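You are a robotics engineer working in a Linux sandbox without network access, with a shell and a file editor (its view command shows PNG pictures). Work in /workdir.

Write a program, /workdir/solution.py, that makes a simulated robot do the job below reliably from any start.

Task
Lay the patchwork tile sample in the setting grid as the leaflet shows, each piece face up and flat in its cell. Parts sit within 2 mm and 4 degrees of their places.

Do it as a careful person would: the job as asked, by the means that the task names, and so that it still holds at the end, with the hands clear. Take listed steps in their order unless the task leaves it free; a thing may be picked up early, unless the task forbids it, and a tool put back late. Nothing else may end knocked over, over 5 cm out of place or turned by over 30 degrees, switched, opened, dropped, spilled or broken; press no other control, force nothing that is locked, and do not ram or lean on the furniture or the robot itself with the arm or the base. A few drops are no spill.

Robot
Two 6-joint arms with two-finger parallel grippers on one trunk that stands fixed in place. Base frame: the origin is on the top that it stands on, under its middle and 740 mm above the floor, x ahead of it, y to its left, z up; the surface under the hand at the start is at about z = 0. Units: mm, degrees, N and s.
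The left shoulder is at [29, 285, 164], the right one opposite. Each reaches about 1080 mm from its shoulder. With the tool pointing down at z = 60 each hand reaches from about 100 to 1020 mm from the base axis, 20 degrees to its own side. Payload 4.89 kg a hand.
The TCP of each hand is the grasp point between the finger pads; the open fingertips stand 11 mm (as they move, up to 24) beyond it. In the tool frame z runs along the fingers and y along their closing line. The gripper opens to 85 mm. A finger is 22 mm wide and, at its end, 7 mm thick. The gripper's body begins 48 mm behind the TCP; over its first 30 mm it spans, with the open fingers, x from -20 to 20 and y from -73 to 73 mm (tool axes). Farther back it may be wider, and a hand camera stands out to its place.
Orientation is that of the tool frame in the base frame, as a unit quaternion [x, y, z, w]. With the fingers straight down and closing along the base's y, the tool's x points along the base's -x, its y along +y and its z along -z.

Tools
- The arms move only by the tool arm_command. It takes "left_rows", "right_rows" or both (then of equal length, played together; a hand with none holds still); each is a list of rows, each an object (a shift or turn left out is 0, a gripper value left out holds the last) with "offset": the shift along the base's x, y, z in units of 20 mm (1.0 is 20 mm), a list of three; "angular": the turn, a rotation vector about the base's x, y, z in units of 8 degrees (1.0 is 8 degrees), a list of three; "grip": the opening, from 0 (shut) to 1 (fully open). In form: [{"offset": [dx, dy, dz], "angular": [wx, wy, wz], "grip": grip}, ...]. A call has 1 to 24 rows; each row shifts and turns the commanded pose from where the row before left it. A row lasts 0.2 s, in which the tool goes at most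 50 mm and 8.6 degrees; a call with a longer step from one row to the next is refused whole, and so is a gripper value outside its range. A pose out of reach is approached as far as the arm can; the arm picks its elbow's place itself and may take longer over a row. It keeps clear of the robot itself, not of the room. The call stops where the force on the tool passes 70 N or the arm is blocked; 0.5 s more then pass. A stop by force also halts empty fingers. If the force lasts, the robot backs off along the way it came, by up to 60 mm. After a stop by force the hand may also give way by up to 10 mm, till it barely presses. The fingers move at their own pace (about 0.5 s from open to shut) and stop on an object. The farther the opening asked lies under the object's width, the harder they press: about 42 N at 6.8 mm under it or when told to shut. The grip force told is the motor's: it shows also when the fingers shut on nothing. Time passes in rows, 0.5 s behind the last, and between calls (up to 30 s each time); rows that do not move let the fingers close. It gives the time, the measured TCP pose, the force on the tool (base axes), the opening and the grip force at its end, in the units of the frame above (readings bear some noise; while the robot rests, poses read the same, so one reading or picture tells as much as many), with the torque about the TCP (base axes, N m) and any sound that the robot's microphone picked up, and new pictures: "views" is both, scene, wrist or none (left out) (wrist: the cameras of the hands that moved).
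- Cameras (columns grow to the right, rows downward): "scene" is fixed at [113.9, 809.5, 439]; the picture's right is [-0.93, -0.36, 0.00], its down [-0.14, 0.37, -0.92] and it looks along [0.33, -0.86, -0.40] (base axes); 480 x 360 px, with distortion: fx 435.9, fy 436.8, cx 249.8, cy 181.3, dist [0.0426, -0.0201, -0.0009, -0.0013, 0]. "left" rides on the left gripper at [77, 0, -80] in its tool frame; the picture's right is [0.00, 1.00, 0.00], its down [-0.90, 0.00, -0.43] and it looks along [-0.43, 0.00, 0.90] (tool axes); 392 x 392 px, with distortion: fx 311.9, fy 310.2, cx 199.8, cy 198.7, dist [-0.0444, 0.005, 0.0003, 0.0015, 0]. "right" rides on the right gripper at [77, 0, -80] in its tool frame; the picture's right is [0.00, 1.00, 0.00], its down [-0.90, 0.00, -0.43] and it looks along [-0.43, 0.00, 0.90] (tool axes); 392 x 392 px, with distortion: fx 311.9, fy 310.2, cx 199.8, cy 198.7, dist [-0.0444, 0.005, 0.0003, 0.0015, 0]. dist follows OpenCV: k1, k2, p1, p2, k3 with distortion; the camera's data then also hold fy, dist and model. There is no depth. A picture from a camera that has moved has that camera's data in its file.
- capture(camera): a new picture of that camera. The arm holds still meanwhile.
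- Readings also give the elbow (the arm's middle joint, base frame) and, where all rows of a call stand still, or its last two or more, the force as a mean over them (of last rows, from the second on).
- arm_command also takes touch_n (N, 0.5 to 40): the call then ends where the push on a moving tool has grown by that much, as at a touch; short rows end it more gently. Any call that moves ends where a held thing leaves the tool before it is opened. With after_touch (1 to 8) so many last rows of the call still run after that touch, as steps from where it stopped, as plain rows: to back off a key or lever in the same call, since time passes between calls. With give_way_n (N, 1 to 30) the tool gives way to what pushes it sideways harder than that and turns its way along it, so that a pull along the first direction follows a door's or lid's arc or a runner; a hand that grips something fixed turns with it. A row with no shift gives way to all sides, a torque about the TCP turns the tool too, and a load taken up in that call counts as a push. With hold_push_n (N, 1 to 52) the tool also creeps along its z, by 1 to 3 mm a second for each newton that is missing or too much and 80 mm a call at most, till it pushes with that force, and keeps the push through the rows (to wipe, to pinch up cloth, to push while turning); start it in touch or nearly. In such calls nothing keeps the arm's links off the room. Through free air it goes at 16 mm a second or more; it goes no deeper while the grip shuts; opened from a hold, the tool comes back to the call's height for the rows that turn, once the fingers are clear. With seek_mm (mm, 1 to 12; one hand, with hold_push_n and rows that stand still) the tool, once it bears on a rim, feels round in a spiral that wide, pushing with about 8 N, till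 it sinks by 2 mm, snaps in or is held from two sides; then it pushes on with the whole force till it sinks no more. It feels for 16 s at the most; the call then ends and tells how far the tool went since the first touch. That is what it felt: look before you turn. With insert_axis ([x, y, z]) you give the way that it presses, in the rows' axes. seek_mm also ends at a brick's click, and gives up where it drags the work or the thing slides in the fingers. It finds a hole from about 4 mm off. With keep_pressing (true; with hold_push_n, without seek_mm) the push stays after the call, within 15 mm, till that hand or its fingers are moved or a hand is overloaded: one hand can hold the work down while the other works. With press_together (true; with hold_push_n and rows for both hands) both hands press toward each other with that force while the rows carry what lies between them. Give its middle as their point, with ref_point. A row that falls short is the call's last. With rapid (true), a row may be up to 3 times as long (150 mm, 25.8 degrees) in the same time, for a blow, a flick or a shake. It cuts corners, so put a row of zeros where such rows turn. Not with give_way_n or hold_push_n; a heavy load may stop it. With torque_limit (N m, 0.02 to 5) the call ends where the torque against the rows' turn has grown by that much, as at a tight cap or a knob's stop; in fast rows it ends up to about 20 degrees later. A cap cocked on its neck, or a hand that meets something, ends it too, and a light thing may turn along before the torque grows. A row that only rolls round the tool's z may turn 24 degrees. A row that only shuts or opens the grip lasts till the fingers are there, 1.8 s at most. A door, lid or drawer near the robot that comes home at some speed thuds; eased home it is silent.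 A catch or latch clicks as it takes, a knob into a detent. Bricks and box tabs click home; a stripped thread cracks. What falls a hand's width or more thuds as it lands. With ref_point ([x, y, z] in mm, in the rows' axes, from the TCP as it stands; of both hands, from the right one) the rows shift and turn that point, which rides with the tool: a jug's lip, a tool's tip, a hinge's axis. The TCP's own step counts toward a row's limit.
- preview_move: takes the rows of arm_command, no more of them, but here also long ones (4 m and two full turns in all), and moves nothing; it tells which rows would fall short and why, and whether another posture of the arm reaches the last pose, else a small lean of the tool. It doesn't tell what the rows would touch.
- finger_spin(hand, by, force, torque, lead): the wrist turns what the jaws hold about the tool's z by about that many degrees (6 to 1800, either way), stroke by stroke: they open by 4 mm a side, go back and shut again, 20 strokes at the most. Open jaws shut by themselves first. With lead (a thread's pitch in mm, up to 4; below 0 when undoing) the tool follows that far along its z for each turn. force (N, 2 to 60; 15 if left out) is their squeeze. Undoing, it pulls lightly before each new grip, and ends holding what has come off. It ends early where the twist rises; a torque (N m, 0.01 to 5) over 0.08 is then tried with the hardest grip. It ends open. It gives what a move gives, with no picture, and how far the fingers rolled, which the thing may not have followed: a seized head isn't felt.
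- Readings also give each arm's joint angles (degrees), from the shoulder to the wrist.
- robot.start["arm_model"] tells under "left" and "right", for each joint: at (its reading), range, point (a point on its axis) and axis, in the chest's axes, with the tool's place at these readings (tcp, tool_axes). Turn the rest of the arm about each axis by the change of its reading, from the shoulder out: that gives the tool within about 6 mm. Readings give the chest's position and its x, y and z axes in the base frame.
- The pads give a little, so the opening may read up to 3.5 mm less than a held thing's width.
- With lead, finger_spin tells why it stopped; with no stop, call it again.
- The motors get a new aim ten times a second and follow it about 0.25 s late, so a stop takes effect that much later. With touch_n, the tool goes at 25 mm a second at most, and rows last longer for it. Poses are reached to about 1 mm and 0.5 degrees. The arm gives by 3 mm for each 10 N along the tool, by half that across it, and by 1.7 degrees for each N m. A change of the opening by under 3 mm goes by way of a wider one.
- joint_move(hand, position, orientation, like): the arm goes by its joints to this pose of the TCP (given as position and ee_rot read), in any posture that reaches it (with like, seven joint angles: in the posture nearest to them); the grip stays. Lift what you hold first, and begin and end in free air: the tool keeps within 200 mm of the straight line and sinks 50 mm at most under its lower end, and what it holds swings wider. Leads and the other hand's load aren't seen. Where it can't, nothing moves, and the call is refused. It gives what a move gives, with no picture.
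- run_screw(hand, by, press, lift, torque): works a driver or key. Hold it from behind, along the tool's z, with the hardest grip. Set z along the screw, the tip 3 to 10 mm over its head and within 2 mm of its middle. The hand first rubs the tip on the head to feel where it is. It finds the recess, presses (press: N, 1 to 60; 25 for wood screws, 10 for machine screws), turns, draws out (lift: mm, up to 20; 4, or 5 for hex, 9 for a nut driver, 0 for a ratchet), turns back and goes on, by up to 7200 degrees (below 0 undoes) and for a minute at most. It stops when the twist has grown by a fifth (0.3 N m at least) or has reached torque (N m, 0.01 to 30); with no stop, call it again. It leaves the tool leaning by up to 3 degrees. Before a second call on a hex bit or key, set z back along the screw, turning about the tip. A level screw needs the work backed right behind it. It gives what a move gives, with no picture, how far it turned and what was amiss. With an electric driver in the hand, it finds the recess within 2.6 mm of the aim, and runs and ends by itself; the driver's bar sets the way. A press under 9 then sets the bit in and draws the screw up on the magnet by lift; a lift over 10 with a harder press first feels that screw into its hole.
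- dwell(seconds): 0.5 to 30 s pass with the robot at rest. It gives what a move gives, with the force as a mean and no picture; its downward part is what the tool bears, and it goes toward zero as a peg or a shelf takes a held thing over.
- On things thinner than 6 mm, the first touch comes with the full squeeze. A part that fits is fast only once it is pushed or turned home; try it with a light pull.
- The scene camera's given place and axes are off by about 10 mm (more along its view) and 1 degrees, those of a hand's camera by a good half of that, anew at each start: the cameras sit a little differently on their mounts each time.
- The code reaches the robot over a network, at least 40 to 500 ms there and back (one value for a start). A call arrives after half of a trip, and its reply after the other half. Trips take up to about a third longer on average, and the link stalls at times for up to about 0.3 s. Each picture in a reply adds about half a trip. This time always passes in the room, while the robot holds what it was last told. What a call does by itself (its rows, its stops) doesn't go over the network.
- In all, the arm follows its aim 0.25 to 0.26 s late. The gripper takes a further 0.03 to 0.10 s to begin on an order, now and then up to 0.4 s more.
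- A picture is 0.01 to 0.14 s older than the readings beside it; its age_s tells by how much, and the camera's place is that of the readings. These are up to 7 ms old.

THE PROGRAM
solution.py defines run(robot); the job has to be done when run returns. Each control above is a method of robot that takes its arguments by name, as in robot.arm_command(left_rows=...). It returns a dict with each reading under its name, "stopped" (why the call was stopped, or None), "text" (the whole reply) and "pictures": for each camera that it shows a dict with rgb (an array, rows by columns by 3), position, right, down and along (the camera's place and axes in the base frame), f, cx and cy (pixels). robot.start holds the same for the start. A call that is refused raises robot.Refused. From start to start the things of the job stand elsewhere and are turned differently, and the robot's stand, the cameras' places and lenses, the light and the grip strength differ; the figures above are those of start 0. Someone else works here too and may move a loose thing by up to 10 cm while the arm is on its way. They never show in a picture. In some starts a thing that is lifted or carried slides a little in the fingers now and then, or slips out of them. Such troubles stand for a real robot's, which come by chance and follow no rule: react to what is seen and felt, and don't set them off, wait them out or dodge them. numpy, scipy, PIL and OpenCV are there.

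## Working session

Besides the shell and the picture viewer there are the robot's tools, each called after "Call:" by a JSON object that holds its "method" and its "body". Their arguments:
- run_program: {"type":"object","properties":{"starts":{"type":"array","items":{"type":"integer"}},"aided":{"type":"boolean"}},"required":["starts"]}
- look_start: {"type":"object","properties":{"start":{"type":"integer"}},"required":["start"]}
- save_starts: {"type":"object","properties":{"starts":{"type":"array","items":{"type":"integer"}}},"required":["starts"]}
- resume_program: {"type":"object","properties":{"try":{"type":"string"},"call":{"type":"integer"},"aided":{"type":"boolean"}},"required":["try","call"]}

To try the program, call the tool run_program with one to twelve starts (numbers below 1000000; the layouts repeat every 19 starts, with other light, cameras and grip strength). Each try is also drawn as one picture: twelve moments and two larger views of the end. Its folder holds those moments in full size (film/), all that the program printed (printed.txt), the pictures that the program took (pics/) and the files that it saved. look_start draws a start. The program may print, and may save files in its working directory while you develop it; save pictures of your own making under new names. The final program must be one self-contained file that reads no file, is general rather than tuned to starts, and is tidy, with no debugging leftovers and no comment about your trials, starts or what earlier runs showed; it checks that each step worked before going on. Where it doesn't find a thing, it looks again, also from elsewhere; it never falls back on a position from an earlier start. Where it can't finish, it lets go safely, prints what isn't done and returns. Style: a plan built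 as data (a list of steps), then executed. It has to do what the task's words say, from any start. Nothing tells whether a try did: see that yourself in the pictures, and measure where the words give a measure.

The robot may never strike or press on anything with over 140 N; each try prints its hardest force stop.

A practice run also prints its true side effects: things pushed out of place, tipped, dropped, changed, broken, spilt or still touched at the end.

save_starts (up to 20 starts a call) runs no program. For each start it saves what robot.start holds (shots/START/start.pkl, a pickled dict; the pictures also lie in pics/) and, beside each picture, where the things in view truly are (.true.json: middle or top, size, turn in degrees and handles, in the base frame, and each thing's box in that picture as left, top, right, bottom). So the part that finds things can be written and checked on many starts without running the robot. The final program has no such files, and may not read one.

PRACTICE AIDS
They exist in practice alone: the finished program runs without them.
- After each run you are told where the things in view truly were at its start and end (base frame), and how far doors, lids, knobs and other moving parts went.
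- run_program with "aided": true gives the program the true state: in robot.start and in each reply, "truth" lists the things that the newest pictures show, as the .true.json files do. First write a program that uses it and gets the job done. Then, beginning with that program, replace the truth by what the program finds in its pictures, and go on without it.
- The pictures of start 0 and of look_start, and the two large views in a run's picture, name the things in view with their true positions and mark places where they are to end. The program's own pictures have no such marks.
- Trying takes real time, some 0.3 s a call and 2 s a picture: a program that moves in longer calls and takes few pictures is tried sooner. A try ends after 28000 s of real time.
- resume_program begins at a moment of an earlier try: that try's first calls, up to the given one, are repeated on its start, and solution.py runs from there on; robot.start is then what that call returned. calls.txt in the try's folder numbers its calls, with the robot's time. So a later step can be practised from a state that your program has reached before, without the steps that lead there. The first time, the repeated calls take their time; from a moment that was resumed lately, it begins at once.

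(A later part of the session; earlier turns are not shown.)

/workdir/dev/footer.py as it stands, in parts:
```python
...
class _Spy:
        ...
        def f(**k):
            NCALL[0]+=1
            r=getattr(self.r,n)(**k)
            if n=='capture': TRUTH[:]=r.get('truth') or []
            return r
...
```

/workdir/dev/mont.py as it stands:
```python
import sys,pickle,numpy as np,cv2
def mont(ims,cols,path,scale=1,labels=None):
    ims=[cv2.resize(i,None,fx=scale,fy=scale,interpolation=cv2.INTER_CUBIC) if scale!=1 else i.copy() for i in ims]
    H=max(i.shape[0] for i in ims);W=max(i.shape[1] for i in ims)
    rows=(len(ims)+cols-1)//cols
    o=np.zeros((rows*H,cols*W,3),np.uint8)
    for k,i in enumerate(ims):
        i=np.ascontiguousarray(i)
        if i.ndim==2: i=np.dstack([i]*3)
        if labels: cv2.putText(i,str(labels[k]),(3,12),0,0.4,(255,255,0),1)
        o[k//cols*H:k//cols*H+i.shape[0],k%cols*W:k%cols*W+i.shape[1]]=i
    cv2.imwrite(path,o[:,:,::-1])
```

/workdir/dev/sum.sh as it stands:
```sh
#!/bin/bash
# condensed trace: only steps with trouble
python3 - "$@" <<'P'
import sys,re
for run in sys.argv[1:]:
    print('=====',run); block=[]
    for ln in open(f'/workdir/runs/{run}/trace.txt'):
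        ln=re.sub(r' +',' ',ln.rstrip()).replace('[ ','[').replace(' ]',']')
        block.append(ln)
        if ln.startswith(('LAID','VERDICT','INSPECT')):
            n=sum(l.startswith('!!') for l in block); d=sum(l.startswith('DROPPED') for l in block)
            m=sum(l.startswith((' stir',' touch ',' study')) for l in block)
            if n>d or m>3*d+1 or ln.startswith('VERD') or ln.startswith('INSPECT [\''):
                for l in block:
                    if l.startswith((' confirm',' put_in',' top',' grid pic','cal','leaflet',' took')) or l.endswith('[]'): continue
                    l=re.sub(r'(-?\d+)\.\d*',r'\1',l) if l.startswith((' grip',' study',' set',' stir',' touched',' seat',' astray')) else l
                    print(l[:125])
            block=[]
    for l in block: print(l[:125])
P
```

View /workdir/runs/024_start20/film.png

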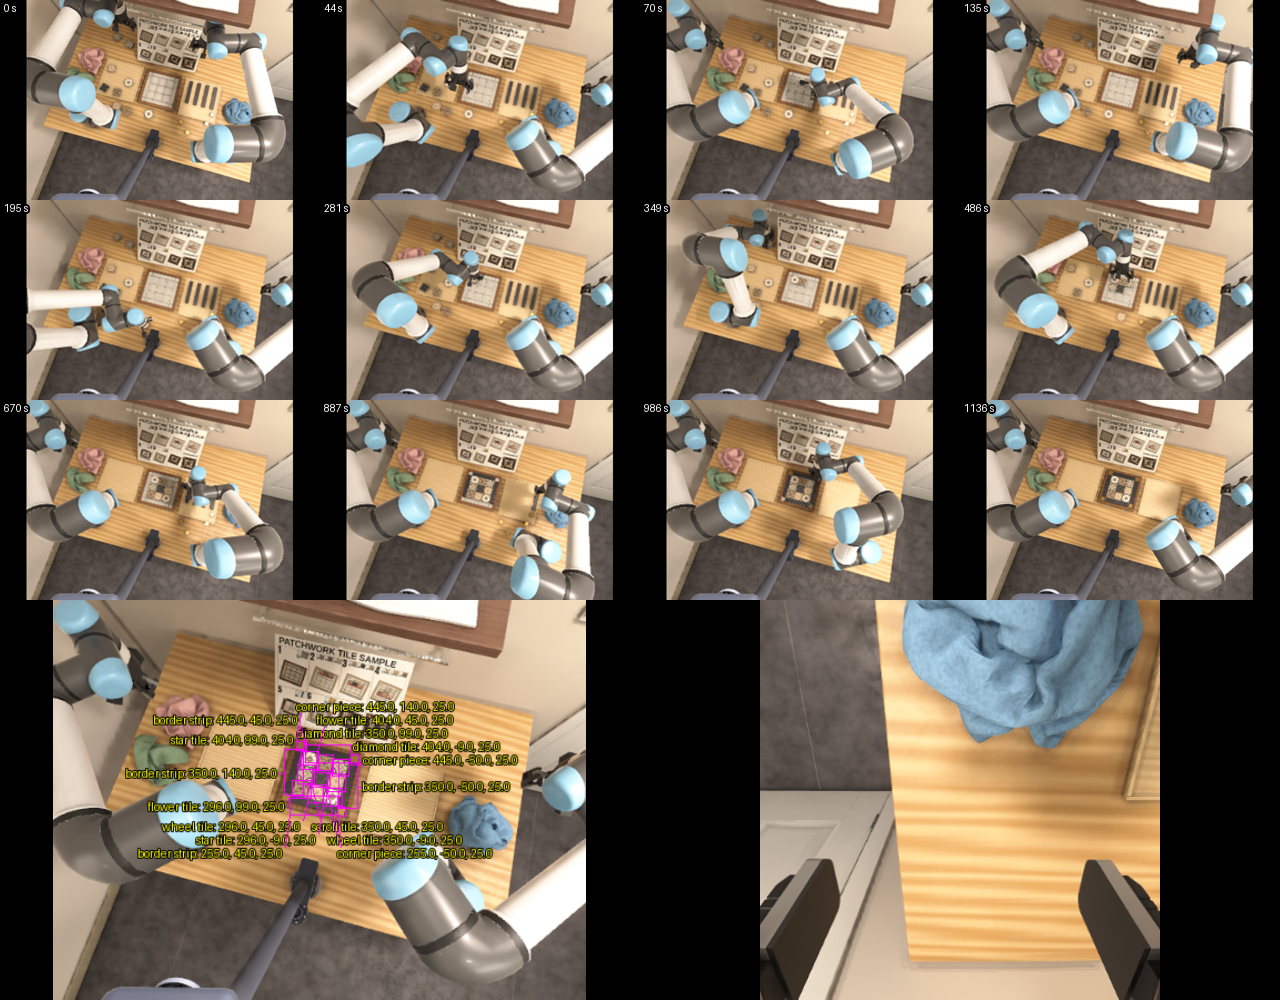

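```bash
cd /workdir; export OMP_NUM_THREADS=1 OPENBLAS_NUM_THREADS=1; ls runs/024_start19/pics | tail -6
cat > dev/ends.py <<'E'
import sys,glob;sys.path.insert(0,'dev')
import cv2,numpy as np
from mont import mont
ims=[];lab=[]
for r in sys.argv[1:]:
    fs=sorted(f for f in glob.glob(f'runs/{r}/pics/*.png') if 'scene' not in f)
    fs.sort(key=lambda f:int(f.split('/')[-1].split('_')[0]))
    ims.append(cv2.imread(fs[-5])[...,::-1]); lab.append(r)
mont(ims,3,'tmp/a.png',labels=lab)
E
python3 dev/ends.py 024_start19 024_start20 024_start21 024_start22 024_start23; grep -h INSPECT runs/024*/trace.txt
```

```text
653_right.json
653_right.png
656_right.json
656_right.png
659_right.json
659_right.png
INSPECT []
INSPECT []
INSPECT []
INSPECT []
INSPECT []
```

View /workdir/tmp/a.png

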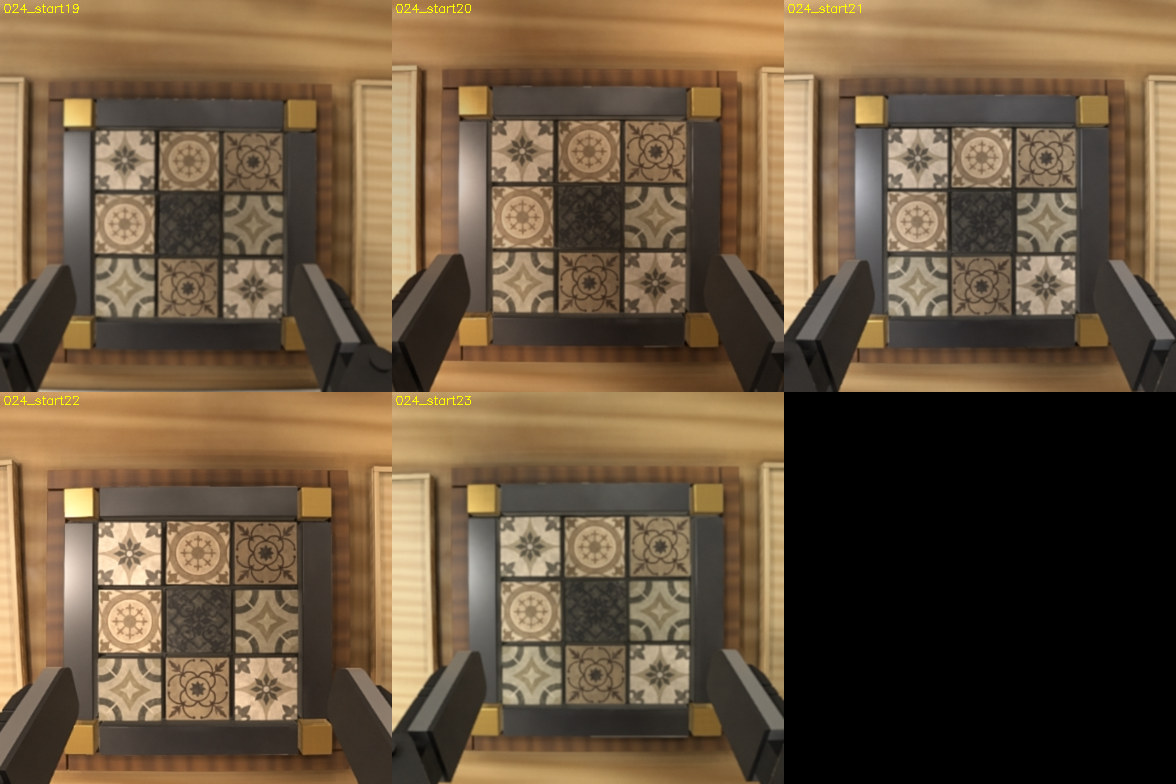

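```bash
cd /workdir; cp -r src src_024
nohup sh -c 'for i in $(seq 1 600); do ps -eo rss,cmd --sort=-rss | head -2 | tail -1 | cut -c1-40; free -m | sed -n 2p; sleep 5; done' > tmp/mem.txt 2>&1 &
```

```text
(no output)
```

Call:
{"method": "run_program", "body": {"starts": [24,25,26,27,28,29,30]}}

```text
start 24: the program ran to its end; ended at 996 s after 620 calls; force stops 0; side effects: none; picture: runs/025_start24/film.png
truly, at the start (base frame, mm): star tile middle [259.0, 242.0, 13.0], turned -52.0 degrees; flower tile middle [432.0, 253.0, 13.0], turned -90.0 degrees; diamond tile middle [269.0, 352.0, 13.0], turned -164.0 degrees; diamond tile middle [157.0, 323.0, 7.0], turned 86.0 degrees; scroll tile middle [633.0, 449.0, 7.0], turned 152.0 degrees; wheel tile middle [146.0, 239.0, 7.0], turned 176.0 degrees; flower tile middle [555.0, 338.0, 7.0], turned -64.0 degrees; wheel tile middle [361.0, 288.0, 13.0], turned 61.0 degrees; star tile middle [447.0, 414.0, 13.0], turned 161.0 degrees; border strip middle [390.0, -143.0, 13.0], turned -93.0 degrees; corner piece middle [430.0, -189.0, 13.0], turned 127.0 degrees; border strip middle [178.0, -206.0, 7.0], turned 16.0 degrees; corner piece middle [292.0, -189.0, 13.0], turned -74.0 degrees; border strip middle [385.0, -257.0, 13.0], turned -93.0 degrees; corner piece middle [337.0, -192.0, 13.0], turned 20.0 degrees; border strip middle [382.0, -314.0, 13.0], turned -93.0 degrees
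truly, at the end (base frame, mm): star tile middle [404.0, 99.0, 25.0], turned 0.0 degrees; flower tile middle [404.0, 45.0, 25.0], turned -90.0 degrees; diamond tile middle [350.0, 99.0, 25.0], turned 180.0 degrees; diamond tile middle [404.0, -9.0, 25.0], turned 90.0 degrees; scroll tile middle [351.0, 45.0, 25.0], turned 180.0 degrees; wheel tile middle [350.0, -9.0, 25.0], turned -90.0 degrees; flower tile middle [296.0, 99.0, 25.0], turned -91.0 degrees; wheel tile middle [296.0, 45.0, 25.0], turned 90.0 degrees; star tile middle [296.0, -9.0, 25.0], turned 89.0 degrees; border strip middle [445.0, 45.0, 25.0], turned 0.0 degrees; corner piece middle [445.0, -50.0, 25.0], turned 90.0 degrees; border strip middle [350.0, 140.0, 25.0], turned -90.0 degrees; corner piece middle [255.0, 140.0, 25.0], turned 0.0 degrees; border strip middle [350.0, -50.0, 25.0], turned -90.0 degrees; corner piece middle [255.0, -50.0, 25.0], turned 0.0 degrees; corner piece middle [445.0, 140.0, 25.0], turned 89.0 degrees
All pieces are laid.
1 setbacks

start 25: the program ran to its end; ended at 1054 s after 684 calls; force stops 0; side effects: none; picture: runs/025_start25/film.png
truly, at the start (base frame, mm): star tile middle [429.0, 416.0, 13.0], turned -29.0 degrees; flower tile middle [432.0, 253.0, 13.0], turned -90.0 degrees; diamond tile middle [267.0, 357.0, 13.0], turned 150.0 degrees; diamond tile middle [162.0, 104.0, 7.0], turned 13.0 degrees; scroll tile middle [594.0, 372.0, 7.0], turned 136.0 degrees; wheel tile middle [323.0, 260.0, 13.0], turned 126.0 degrees; wheel tile middle [432.0, 335.0, 13.0], turned -90.0 degrees; star tile middle [350.0, 417.0, 13.0], turned -88.0 degrees; border strip middle [386.0, -154.0, 13.0], turned -90.0 degrees; corner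 piece middle [184.0, -112.0, 7.0], turned -131.0 degrees; border strip middle [386.0, -211.0, 13.0], turned -90.0 degrees; corner piece middle [103.0, -287.0, 7.0], turned -52.0 degrees; border strip middle [386.0, -268.0, 13.0], turned -90.0 degrees; corner piece middle [363.0, -381.0, 7.0], turned -118.0 degrees; border strip middle [386.0, -325.0, 13.0], turned -90.0 degrees; corner piece middle [255.0, -247.0, 13.0], turned 166.0 degrees
truly, at the end (base frame, mm): star tile middle [404.0, 99.0, 25.0], turned -89.0 degrees; flower tile middle [404.0, 45.0, 25.0], turned -90.0 degrees; diamond tile middle [350.0, 99.0, 25.0], turned 180.0 degrees; diamond tile middle [404.0, -9.0, 25.0], turned 90.0 degrees; scroll tile middle [350.0, 45.0, 25.0], turned 89.0 degrees; wheel tile middle [350.0, -9.0, 25.0], turned 90.0 degrees; flower tile middle [296.0, 99.0, 25.0], turned 90.0 degrees; wheel tile middle [296.0, 45.0, 25.0], turned -91.0 degrees; star tile middle [296.0, -9.0, 25.0], turned 180.0 degrees; border strip middle [445.0, 45.0, 25.0], turned 0.0 degrees; corner piece middle [255.0, 140.0, 25.0], turned -90.0 degrees; border strip middle [350.0, 140.0, 25.0], turned -90.0 degrees; corner piece middle [255.0, -50.0, 25.0], turned -90.0 degrees; border strip middle [350.0, -50.0, 25.0], turned -90.0 degrees; corner piece middle [445.0, -50.0, 25.0], turned 180.0 degrees; border strip middle [255.0, 45.0, 25.0], turned 0.0 degrees
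All pieces are laid.
1 setbacks

start 26: the program ran to its end; ended at 1072 s after 685 calls; force stops 0; side effects: none; picture: runs/025_start26/film.png
truly, at the start (base frame, mm): star tile middle [114.0, 122.0, 7.0], turned -17.0 degrees; flower tile middle [364.0, 65.0, 13.0], turned 99.0 degrees; diamond tile middle [445.0, 43.0, 13.0], turned 105.0 degrees; diamond tile middle [285.0, 38.0, 13.0], turned 177.0 degrees; scroll tile middle [432.0, 217.0, 13.0], turned -90.0 degrees; wheel tile middle [514.0, 189.0, 7.0], turned -86.0 degrees; flower tile middle [283.0, 115.0, 13.0], turned 153.0 degrees; wheel tile middle [432.0, 135.0, 13.0], turned -90.0 degrees; star tile middle [350.0, 217.0, 13.0], turned -88.0 degrees; border strip middle [382.0, -350.0, 13.0], turned -90.0 degrees; corner piece middle [169.0, -170.0, 7.0], turned 85.0 degrees; border strip middle [382.0, -407.0, 13.0], turned -90.0 degrees; corner piece middle [198.0, -390.0, 7.0], turned -89.0 degrees; border strip middle [382.0, -464.0, 13.0], turned -90.0 degrees; border strip middle [382.0, -521.0, 13.0], turned -90.0 degrees; blue pyjama top middle [324.0, -700.0, 29.0]
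truly, at the end (base frame, mm): star tile middle [404.0, -101.0, 25.0], turned 0.0 degrees; flower tile middle [404.0, -155.0, 25.0], turned -1.0 degrees; diamond tile middle [350.0, -101.0, 25.0], turned 90.0 degrees; diamond tile middle [404.0, -209.0, 25.0], turned 90.0 degrees; scroll tile middle [350.0, -155.0, 25.0], turned -180.0 degrees; wheel tile middle [296.0, -155.0, 25.0], turned -180.0 degrees; flower tile middle [296.0, -101.0, 25.0], turned 89.0 degrees; wheel tile middle [350.0, -209.0, 25.0], turned -180.0 degrees; star tile middle [296.0, -209.0, 25.0], turned -180.0 degrees; border strip middle [445.0, -155.0, 25.0], turned 0.0 degrees; corner piece middle [445.0, -60.0, 25.0], turned 90.0 degrees; border strip middle [350.0, -60.0, 25.0], turned -90.0 degrees; corner piece middle [445.0, -250.0, 25.0], turned -90.0 degrees; border strip middle [350.0, -250.0, 25.0], turned -90.0 degrees; corner piece middle [255.0, -60.0, 25.0], turned 0.0 degrees; border strip middle [255.0, -155.0, 25.0], turned 0.0 degrees
All pieces are laid.
3 setbacks

start 27: the program ran to its end; ended at 991 s after 597 calls; force stops 0; side effects: none; picture: runs/025_start27/film.png
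truly, at the start (base frame, mm): star tile middle [346.0, 207.0, 13.0], turned -89.0 degrees; flower tile middle [576.0, 216.0, 7.0], turned -2.0 degrees; diamond tile middle [433.0, 240.0, 13.0], turned -58.0 degrees; diamond tile middle [437.0, 155.0, 13.0], turned -101.0 degrees; scroll tile middle [372.0, 329.0, 13.0], turned -67.0 degrees; wheel tile middle [145.0, 169.0, 7.0], turned 143.0 degrees; flower tile middle [256.0, 292.0, 13.0], turned -2.0 degrees; wheel tile middle [261.0, 142.0, 13.0], turned -165.0 degrees; star tile middle [149.0, 255.0, 7.0], turned -60.0 degrees; border strip middle [382.0, -249.0, 13.0], turned -90.0 degrees; corner piece middle [170.0, -214.0, 7.0], turned -100.0 degrees; border strip middle [382.0, -306.0, 13.0], turned -90.0 degrees; corner piece middle [268.0, -290.0, 13.0], turned -47.0 degrees; border strip middle [382.0, -363.0, 13.0], turned -90.0 degrees; corner piece middle [183.0, -81.0, 7.0], turned 163.0 degrees; border strip middle [382.0, -420.0, 13.0], turned -90.0 degrees
truly, at the end (base frame, mm): star tile middle [404.0, -1.0, 25.0], turned -90.0 degrees; flower tile middle [404.0, -55.0, 25.0], turned -1.0 degrees; diamond tile middle [350.0, -1.0, 25.0], turned -90.0 degrees; diamond tile middle [404.0, -109.0, 25.0], turned -90.0 degrees; scroll tile middle [350.0, -55.0, 25.0], turned -90.0 degrees; wheel tile middle [296.0, -55.0, 25.0], turned 90.0 degrees; flower tile middle [296.0, -1.0, 25.0], turned 0.0 degrees; wheel tile middle [350.0, -109.0, 25.0], turned -180.0 degrees; star tile middle [296.0, -109.0, 25.0], turned -90.0 degrees; border strip middle [445.0, -55.0, 25.0], turned 0.0 degrees; corner piece middle [445.0, -150.0, 25.0], turned -90.0 degrees; border strip middle [350.0,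 40.0, 25.0], turned -90.0 degrees; corner piece middle [255.0, 40.0, 25.0], turned 90.0 degrees; border strip middle [350.0, -150.0, 25.0], turned -90.0 degrees; corner piece middle [445.0, 40.0, 25.0], turned 90.0 degrees; border strip middle [255.0, -55.0, 25.0], turned 0.0 degrees
All pieces are laid.
0 setbacks

start 28: the program ran to its end; ended at 1182 s after 772 calls; force stops 0; side effects: none; picture: runs/025_start28/film.png
truly, at the start (base frame, mm): star tile middle [300.0, 335.0, 13.0], turned -92.0 degrees; flower tile middle [397.0, 356.0, 13.0], turned 161.0 degrees; diamond tile middle [300.0, 253.0, 13.0], turned -92.0 degrees; scroll tile middle [590.0, 414.0, 7.0], turned -154.0 degrees; wheel tile middle [218.0, 253.0, 13.0], turned -88.0 degrees; flower tile middle [224.0, 363.0, 13.0], turned -87.0 degrees; wheel tile middle [594.0, 285.0, 7.0], turned 96.0 degrees; star tile middle [300.0, 417.0, 13.0], turned -88.0 degrees; border strip middle [332.0, -150.0, 13.0], turned -90.0 degrees; corner piece middle [97.0, -315.0, 7.0], turned -73.0 degrees; border strip middle [332.0, -207.0, 13.0], turned -90.0 degrees; corner piece middle [102.0, -234.0, 7.0], turned 70.0 degrees; corner piece middle [159.0, -374.0, 7.0], turned 148.0 degrees; corner piece middle [210.0, -385.0, 7.0], turned 102.0 degrees; tile leaflet middle [595.0, 10.0, 133.0], turned -92.0 degrees; fingertip towel middle [404.0, 579.0, 19.0]
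truly, at the end (base frame, mm): star tile middle [354.0, 99.0, 25.0], turned -90.0 degrees; flower tile middle [354.0, 45.0, 25.0], turned -180.0 degrees; diamond tile middle [300.0, 99.0, 25.0], turned 90.0 degrees; diamond tile middle [354.0, -9.0, 25.0], turned -90.0 degrees; scroll tile middle [300.0, 45.0, 25.0], turned 179.0 degrees; wheel tile middle [300.0, -9.0, 25.0], turned -180.0 degrees; flower tile middle [246.0, 99.0, 25.0], turned -90.0 degrees; wheel tile middle [246.0, 45.0, 25.0], turned 180.0 degrees; star tile middle [246.0, -10.0, 25.0], turned -180.0 degrees; border strip middle [395.0, 45.0, 25.0], turned 0.0 degrees; border strip middle [300.0, 140.0, 25.0], turned -90.0 degrees; corner piece middle [395.0, 140.0, 25.0], turned 90.0 degrees; border strip middle [300.0, -50.0, 25.0], turned 90.0 degrees; corner piece middle [395.0, -50.0, 25.0], turned 90.0 degrees; fingertip towel middle [404.0, 579.0, 19.0]; blue pyjama top middle [273.0, -499.0, 28.0]
All pieces are laid.
1 setbacks

start 29: the program ran to its end; ended at 1270 s after 842 calls; force stops 0; side effects: none; picture: runs/025_start29/film.png
truly, at the start (base frame, mm): star tile middle [161.0, 86.0, 7.0], turned -170.0 degrees; flower tile middle [623.0, 112.0, 7.0], turned -126.0 degrees; diamond tile middle [268.0, 217.0, 13.0], turned -88.0 degrees; diamond tile middle [366.0, 123.0, 13.0], turned 13.0 degrees; scroll tile middle [447.0, 200.0, 13.0], turned -113.0 degrees; wheel tile middle [152.0, 6.0, 7.0], turned -65.0 degrees; flower tile middle [351.0, 207.0, 13.0], turned 66.0 degrees; wheel tile middle [260.0, 45.0, 13.0], turned 42.0 degrees; border strip middle [386.0, -340.0, 13.0], turned -90.0 degrees; corner piece middle [187.0, -465.0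, 7.0], turned -123.0 degrees; border strip middle [376.0, -412.0, 13.0], turned 89.0 degrees; border strip middle [385.0, -454.0, 13.0], turned -90.0 degrees; corner piece middle [243.0, -340.0, 13.0], turned 37.0 degrees; border strip middle [385.0, -511.0, 13.0], turned -90.0 degrees; corner piece middle [156.0, -566.0, 7.0], turned -86.0 degrees; blue pyjama top middle [324.0, -700.0, 29.0]
truly, at the end (base frame, mm): star tile middle [404.0, -101.0, 25.0], turned -90.0 degrees; flower tile middle [404.0, -154.0, 25.0], turned -90.0 degrees; diamond tile middle [350.0, -101.0, 25.0], turned -180.0 degrees; diamond tile middle [405.0, -208.0, 25.0], turned -90.0 degrees; scroll tile middle [350.0, -154.0, 25.0], turned 180.0 degrees; wheel tile middle [296.0, -155.0, 25.0], turned -90.0 degrees; flower tile middle [296.0, -101.0, 25.0], turned 0.0 degrees; wheel tile middle [350.0, -209.0, 25.0], turned 0.0 degrees; star tile middle [296.0, -209.0, 25.0], turned 180.0 degrees; border strip middle [445.0, -155.0, 25.0], turned 0.0 degrees; border strip middle [351.0, -250.0, 25.0], turned -90.0 degrees; corner piece middle [445.0, -60.0, 25.0], turned 90.0 degrees; blue pyjama top middle [324.0, -700.0, 29.0]; border board middle [354.0, -426.0, 5.0], turned -90.0 degrees; fingertip towel middle [280.0, 410.0, 23.0]; fingertip towel middle [454.0, 379.0, 19.0]
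All pieces are laid.
2 setbacks

start 30: the program ran to its end; ended at 1105 s after 615 calls; force stops 0; side effects: none; picture: runs/025_start30/film.png
truly, at the start (base frame, mm): star tile middle [364.0, 538.0, 13.0], turned -91.0 degrees; flower tile middle [165.0, 370.0, 7.0], turned -10.0 degrees; diamond tile middle [268.0, 517.0, 13.0], turned -88.0 degrees; diamond tile middle [445.0, 494.0, 13.0], turned 101.0 degrees; scroll tile middle [605.0, 394.0, 7.0], turned -97.0 degrees; wheel tile middle [166.0, 513.0, 7.0], turned 48.0 degrees; flower tile middle [178.0, 230.0, 7.0], turned 73.0 degrees; wheel tile middle [533.0, 421.0, 7.0], turned 2.0 degrees; star tile middle [280.0, 365.0, 13.0], turned -89.0 degrees; border strip middle [386.0, -53.0, 13.0], turned -87.0 degrees; corner piece middle [197.0, 99.0, 7.0], turned 83.0 degrees; border strip middle [389.0, -109.0, 13.0], turned -87.0 degrees; corner piece middle [182.0, -223.0, 7.0], turned -70.0 degrees; border strip middle [392.0, -166.0, 13.0], turned -87.0 degrees; corner piece middle [260.0, -109.0, 13.0], turned -27.0 degrees; border strip middle [395.0, -223.0, 13.0], turned -87.0 degrees
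truly, at the end (base frame, mm): star tile middle [296.0, 91.0, 25.0], turned -179.0 degrees; flower tile middle [296.0, 199.0, 25.0], turned 0.0 degrees; diamond tile middle [350.0, 199.0, 25.0], turned 179.0 degrees; diamond tile middle [404.0, 91.0, 25.0], turned 90.0 degrees; scroll tile middle [350.0, 145.0, 25.0], turned -90.0 degrees; wheel tile middle [296.0, 145.0, 25.0], turned 0.0 degrees; flower tile middle [404.0, 145.0, 25.0], turned 90.0 degrees; wheel tile middle [350.0, 91.0, 25.0], turned -90.0 degrees; star tile middle [404.0, 199.0, 25.0], turned -90.0 degrees; border strip middle [445.0, 145.0, 25.0], turned 180.0 degrees; corner piece middle [445.0, 240.0, 25.0], turned 90.0 degrees; border strip middle [350.0, 240.0, 25.0], turned -90.0 degrees; corner piece middle [255.0, 50.0, 25.0], turned 0.0 degrees; border strip middle [350.0, 50.0, 25.0], turned -90.0 degrees; corner piece middle [255.0, 240.0, 25.0], turned 0.0 degrees; border strip middle [255.0, 145.0, 25.0], turned 0.0 degrees
All pieces are laid.
1 setbacks
```

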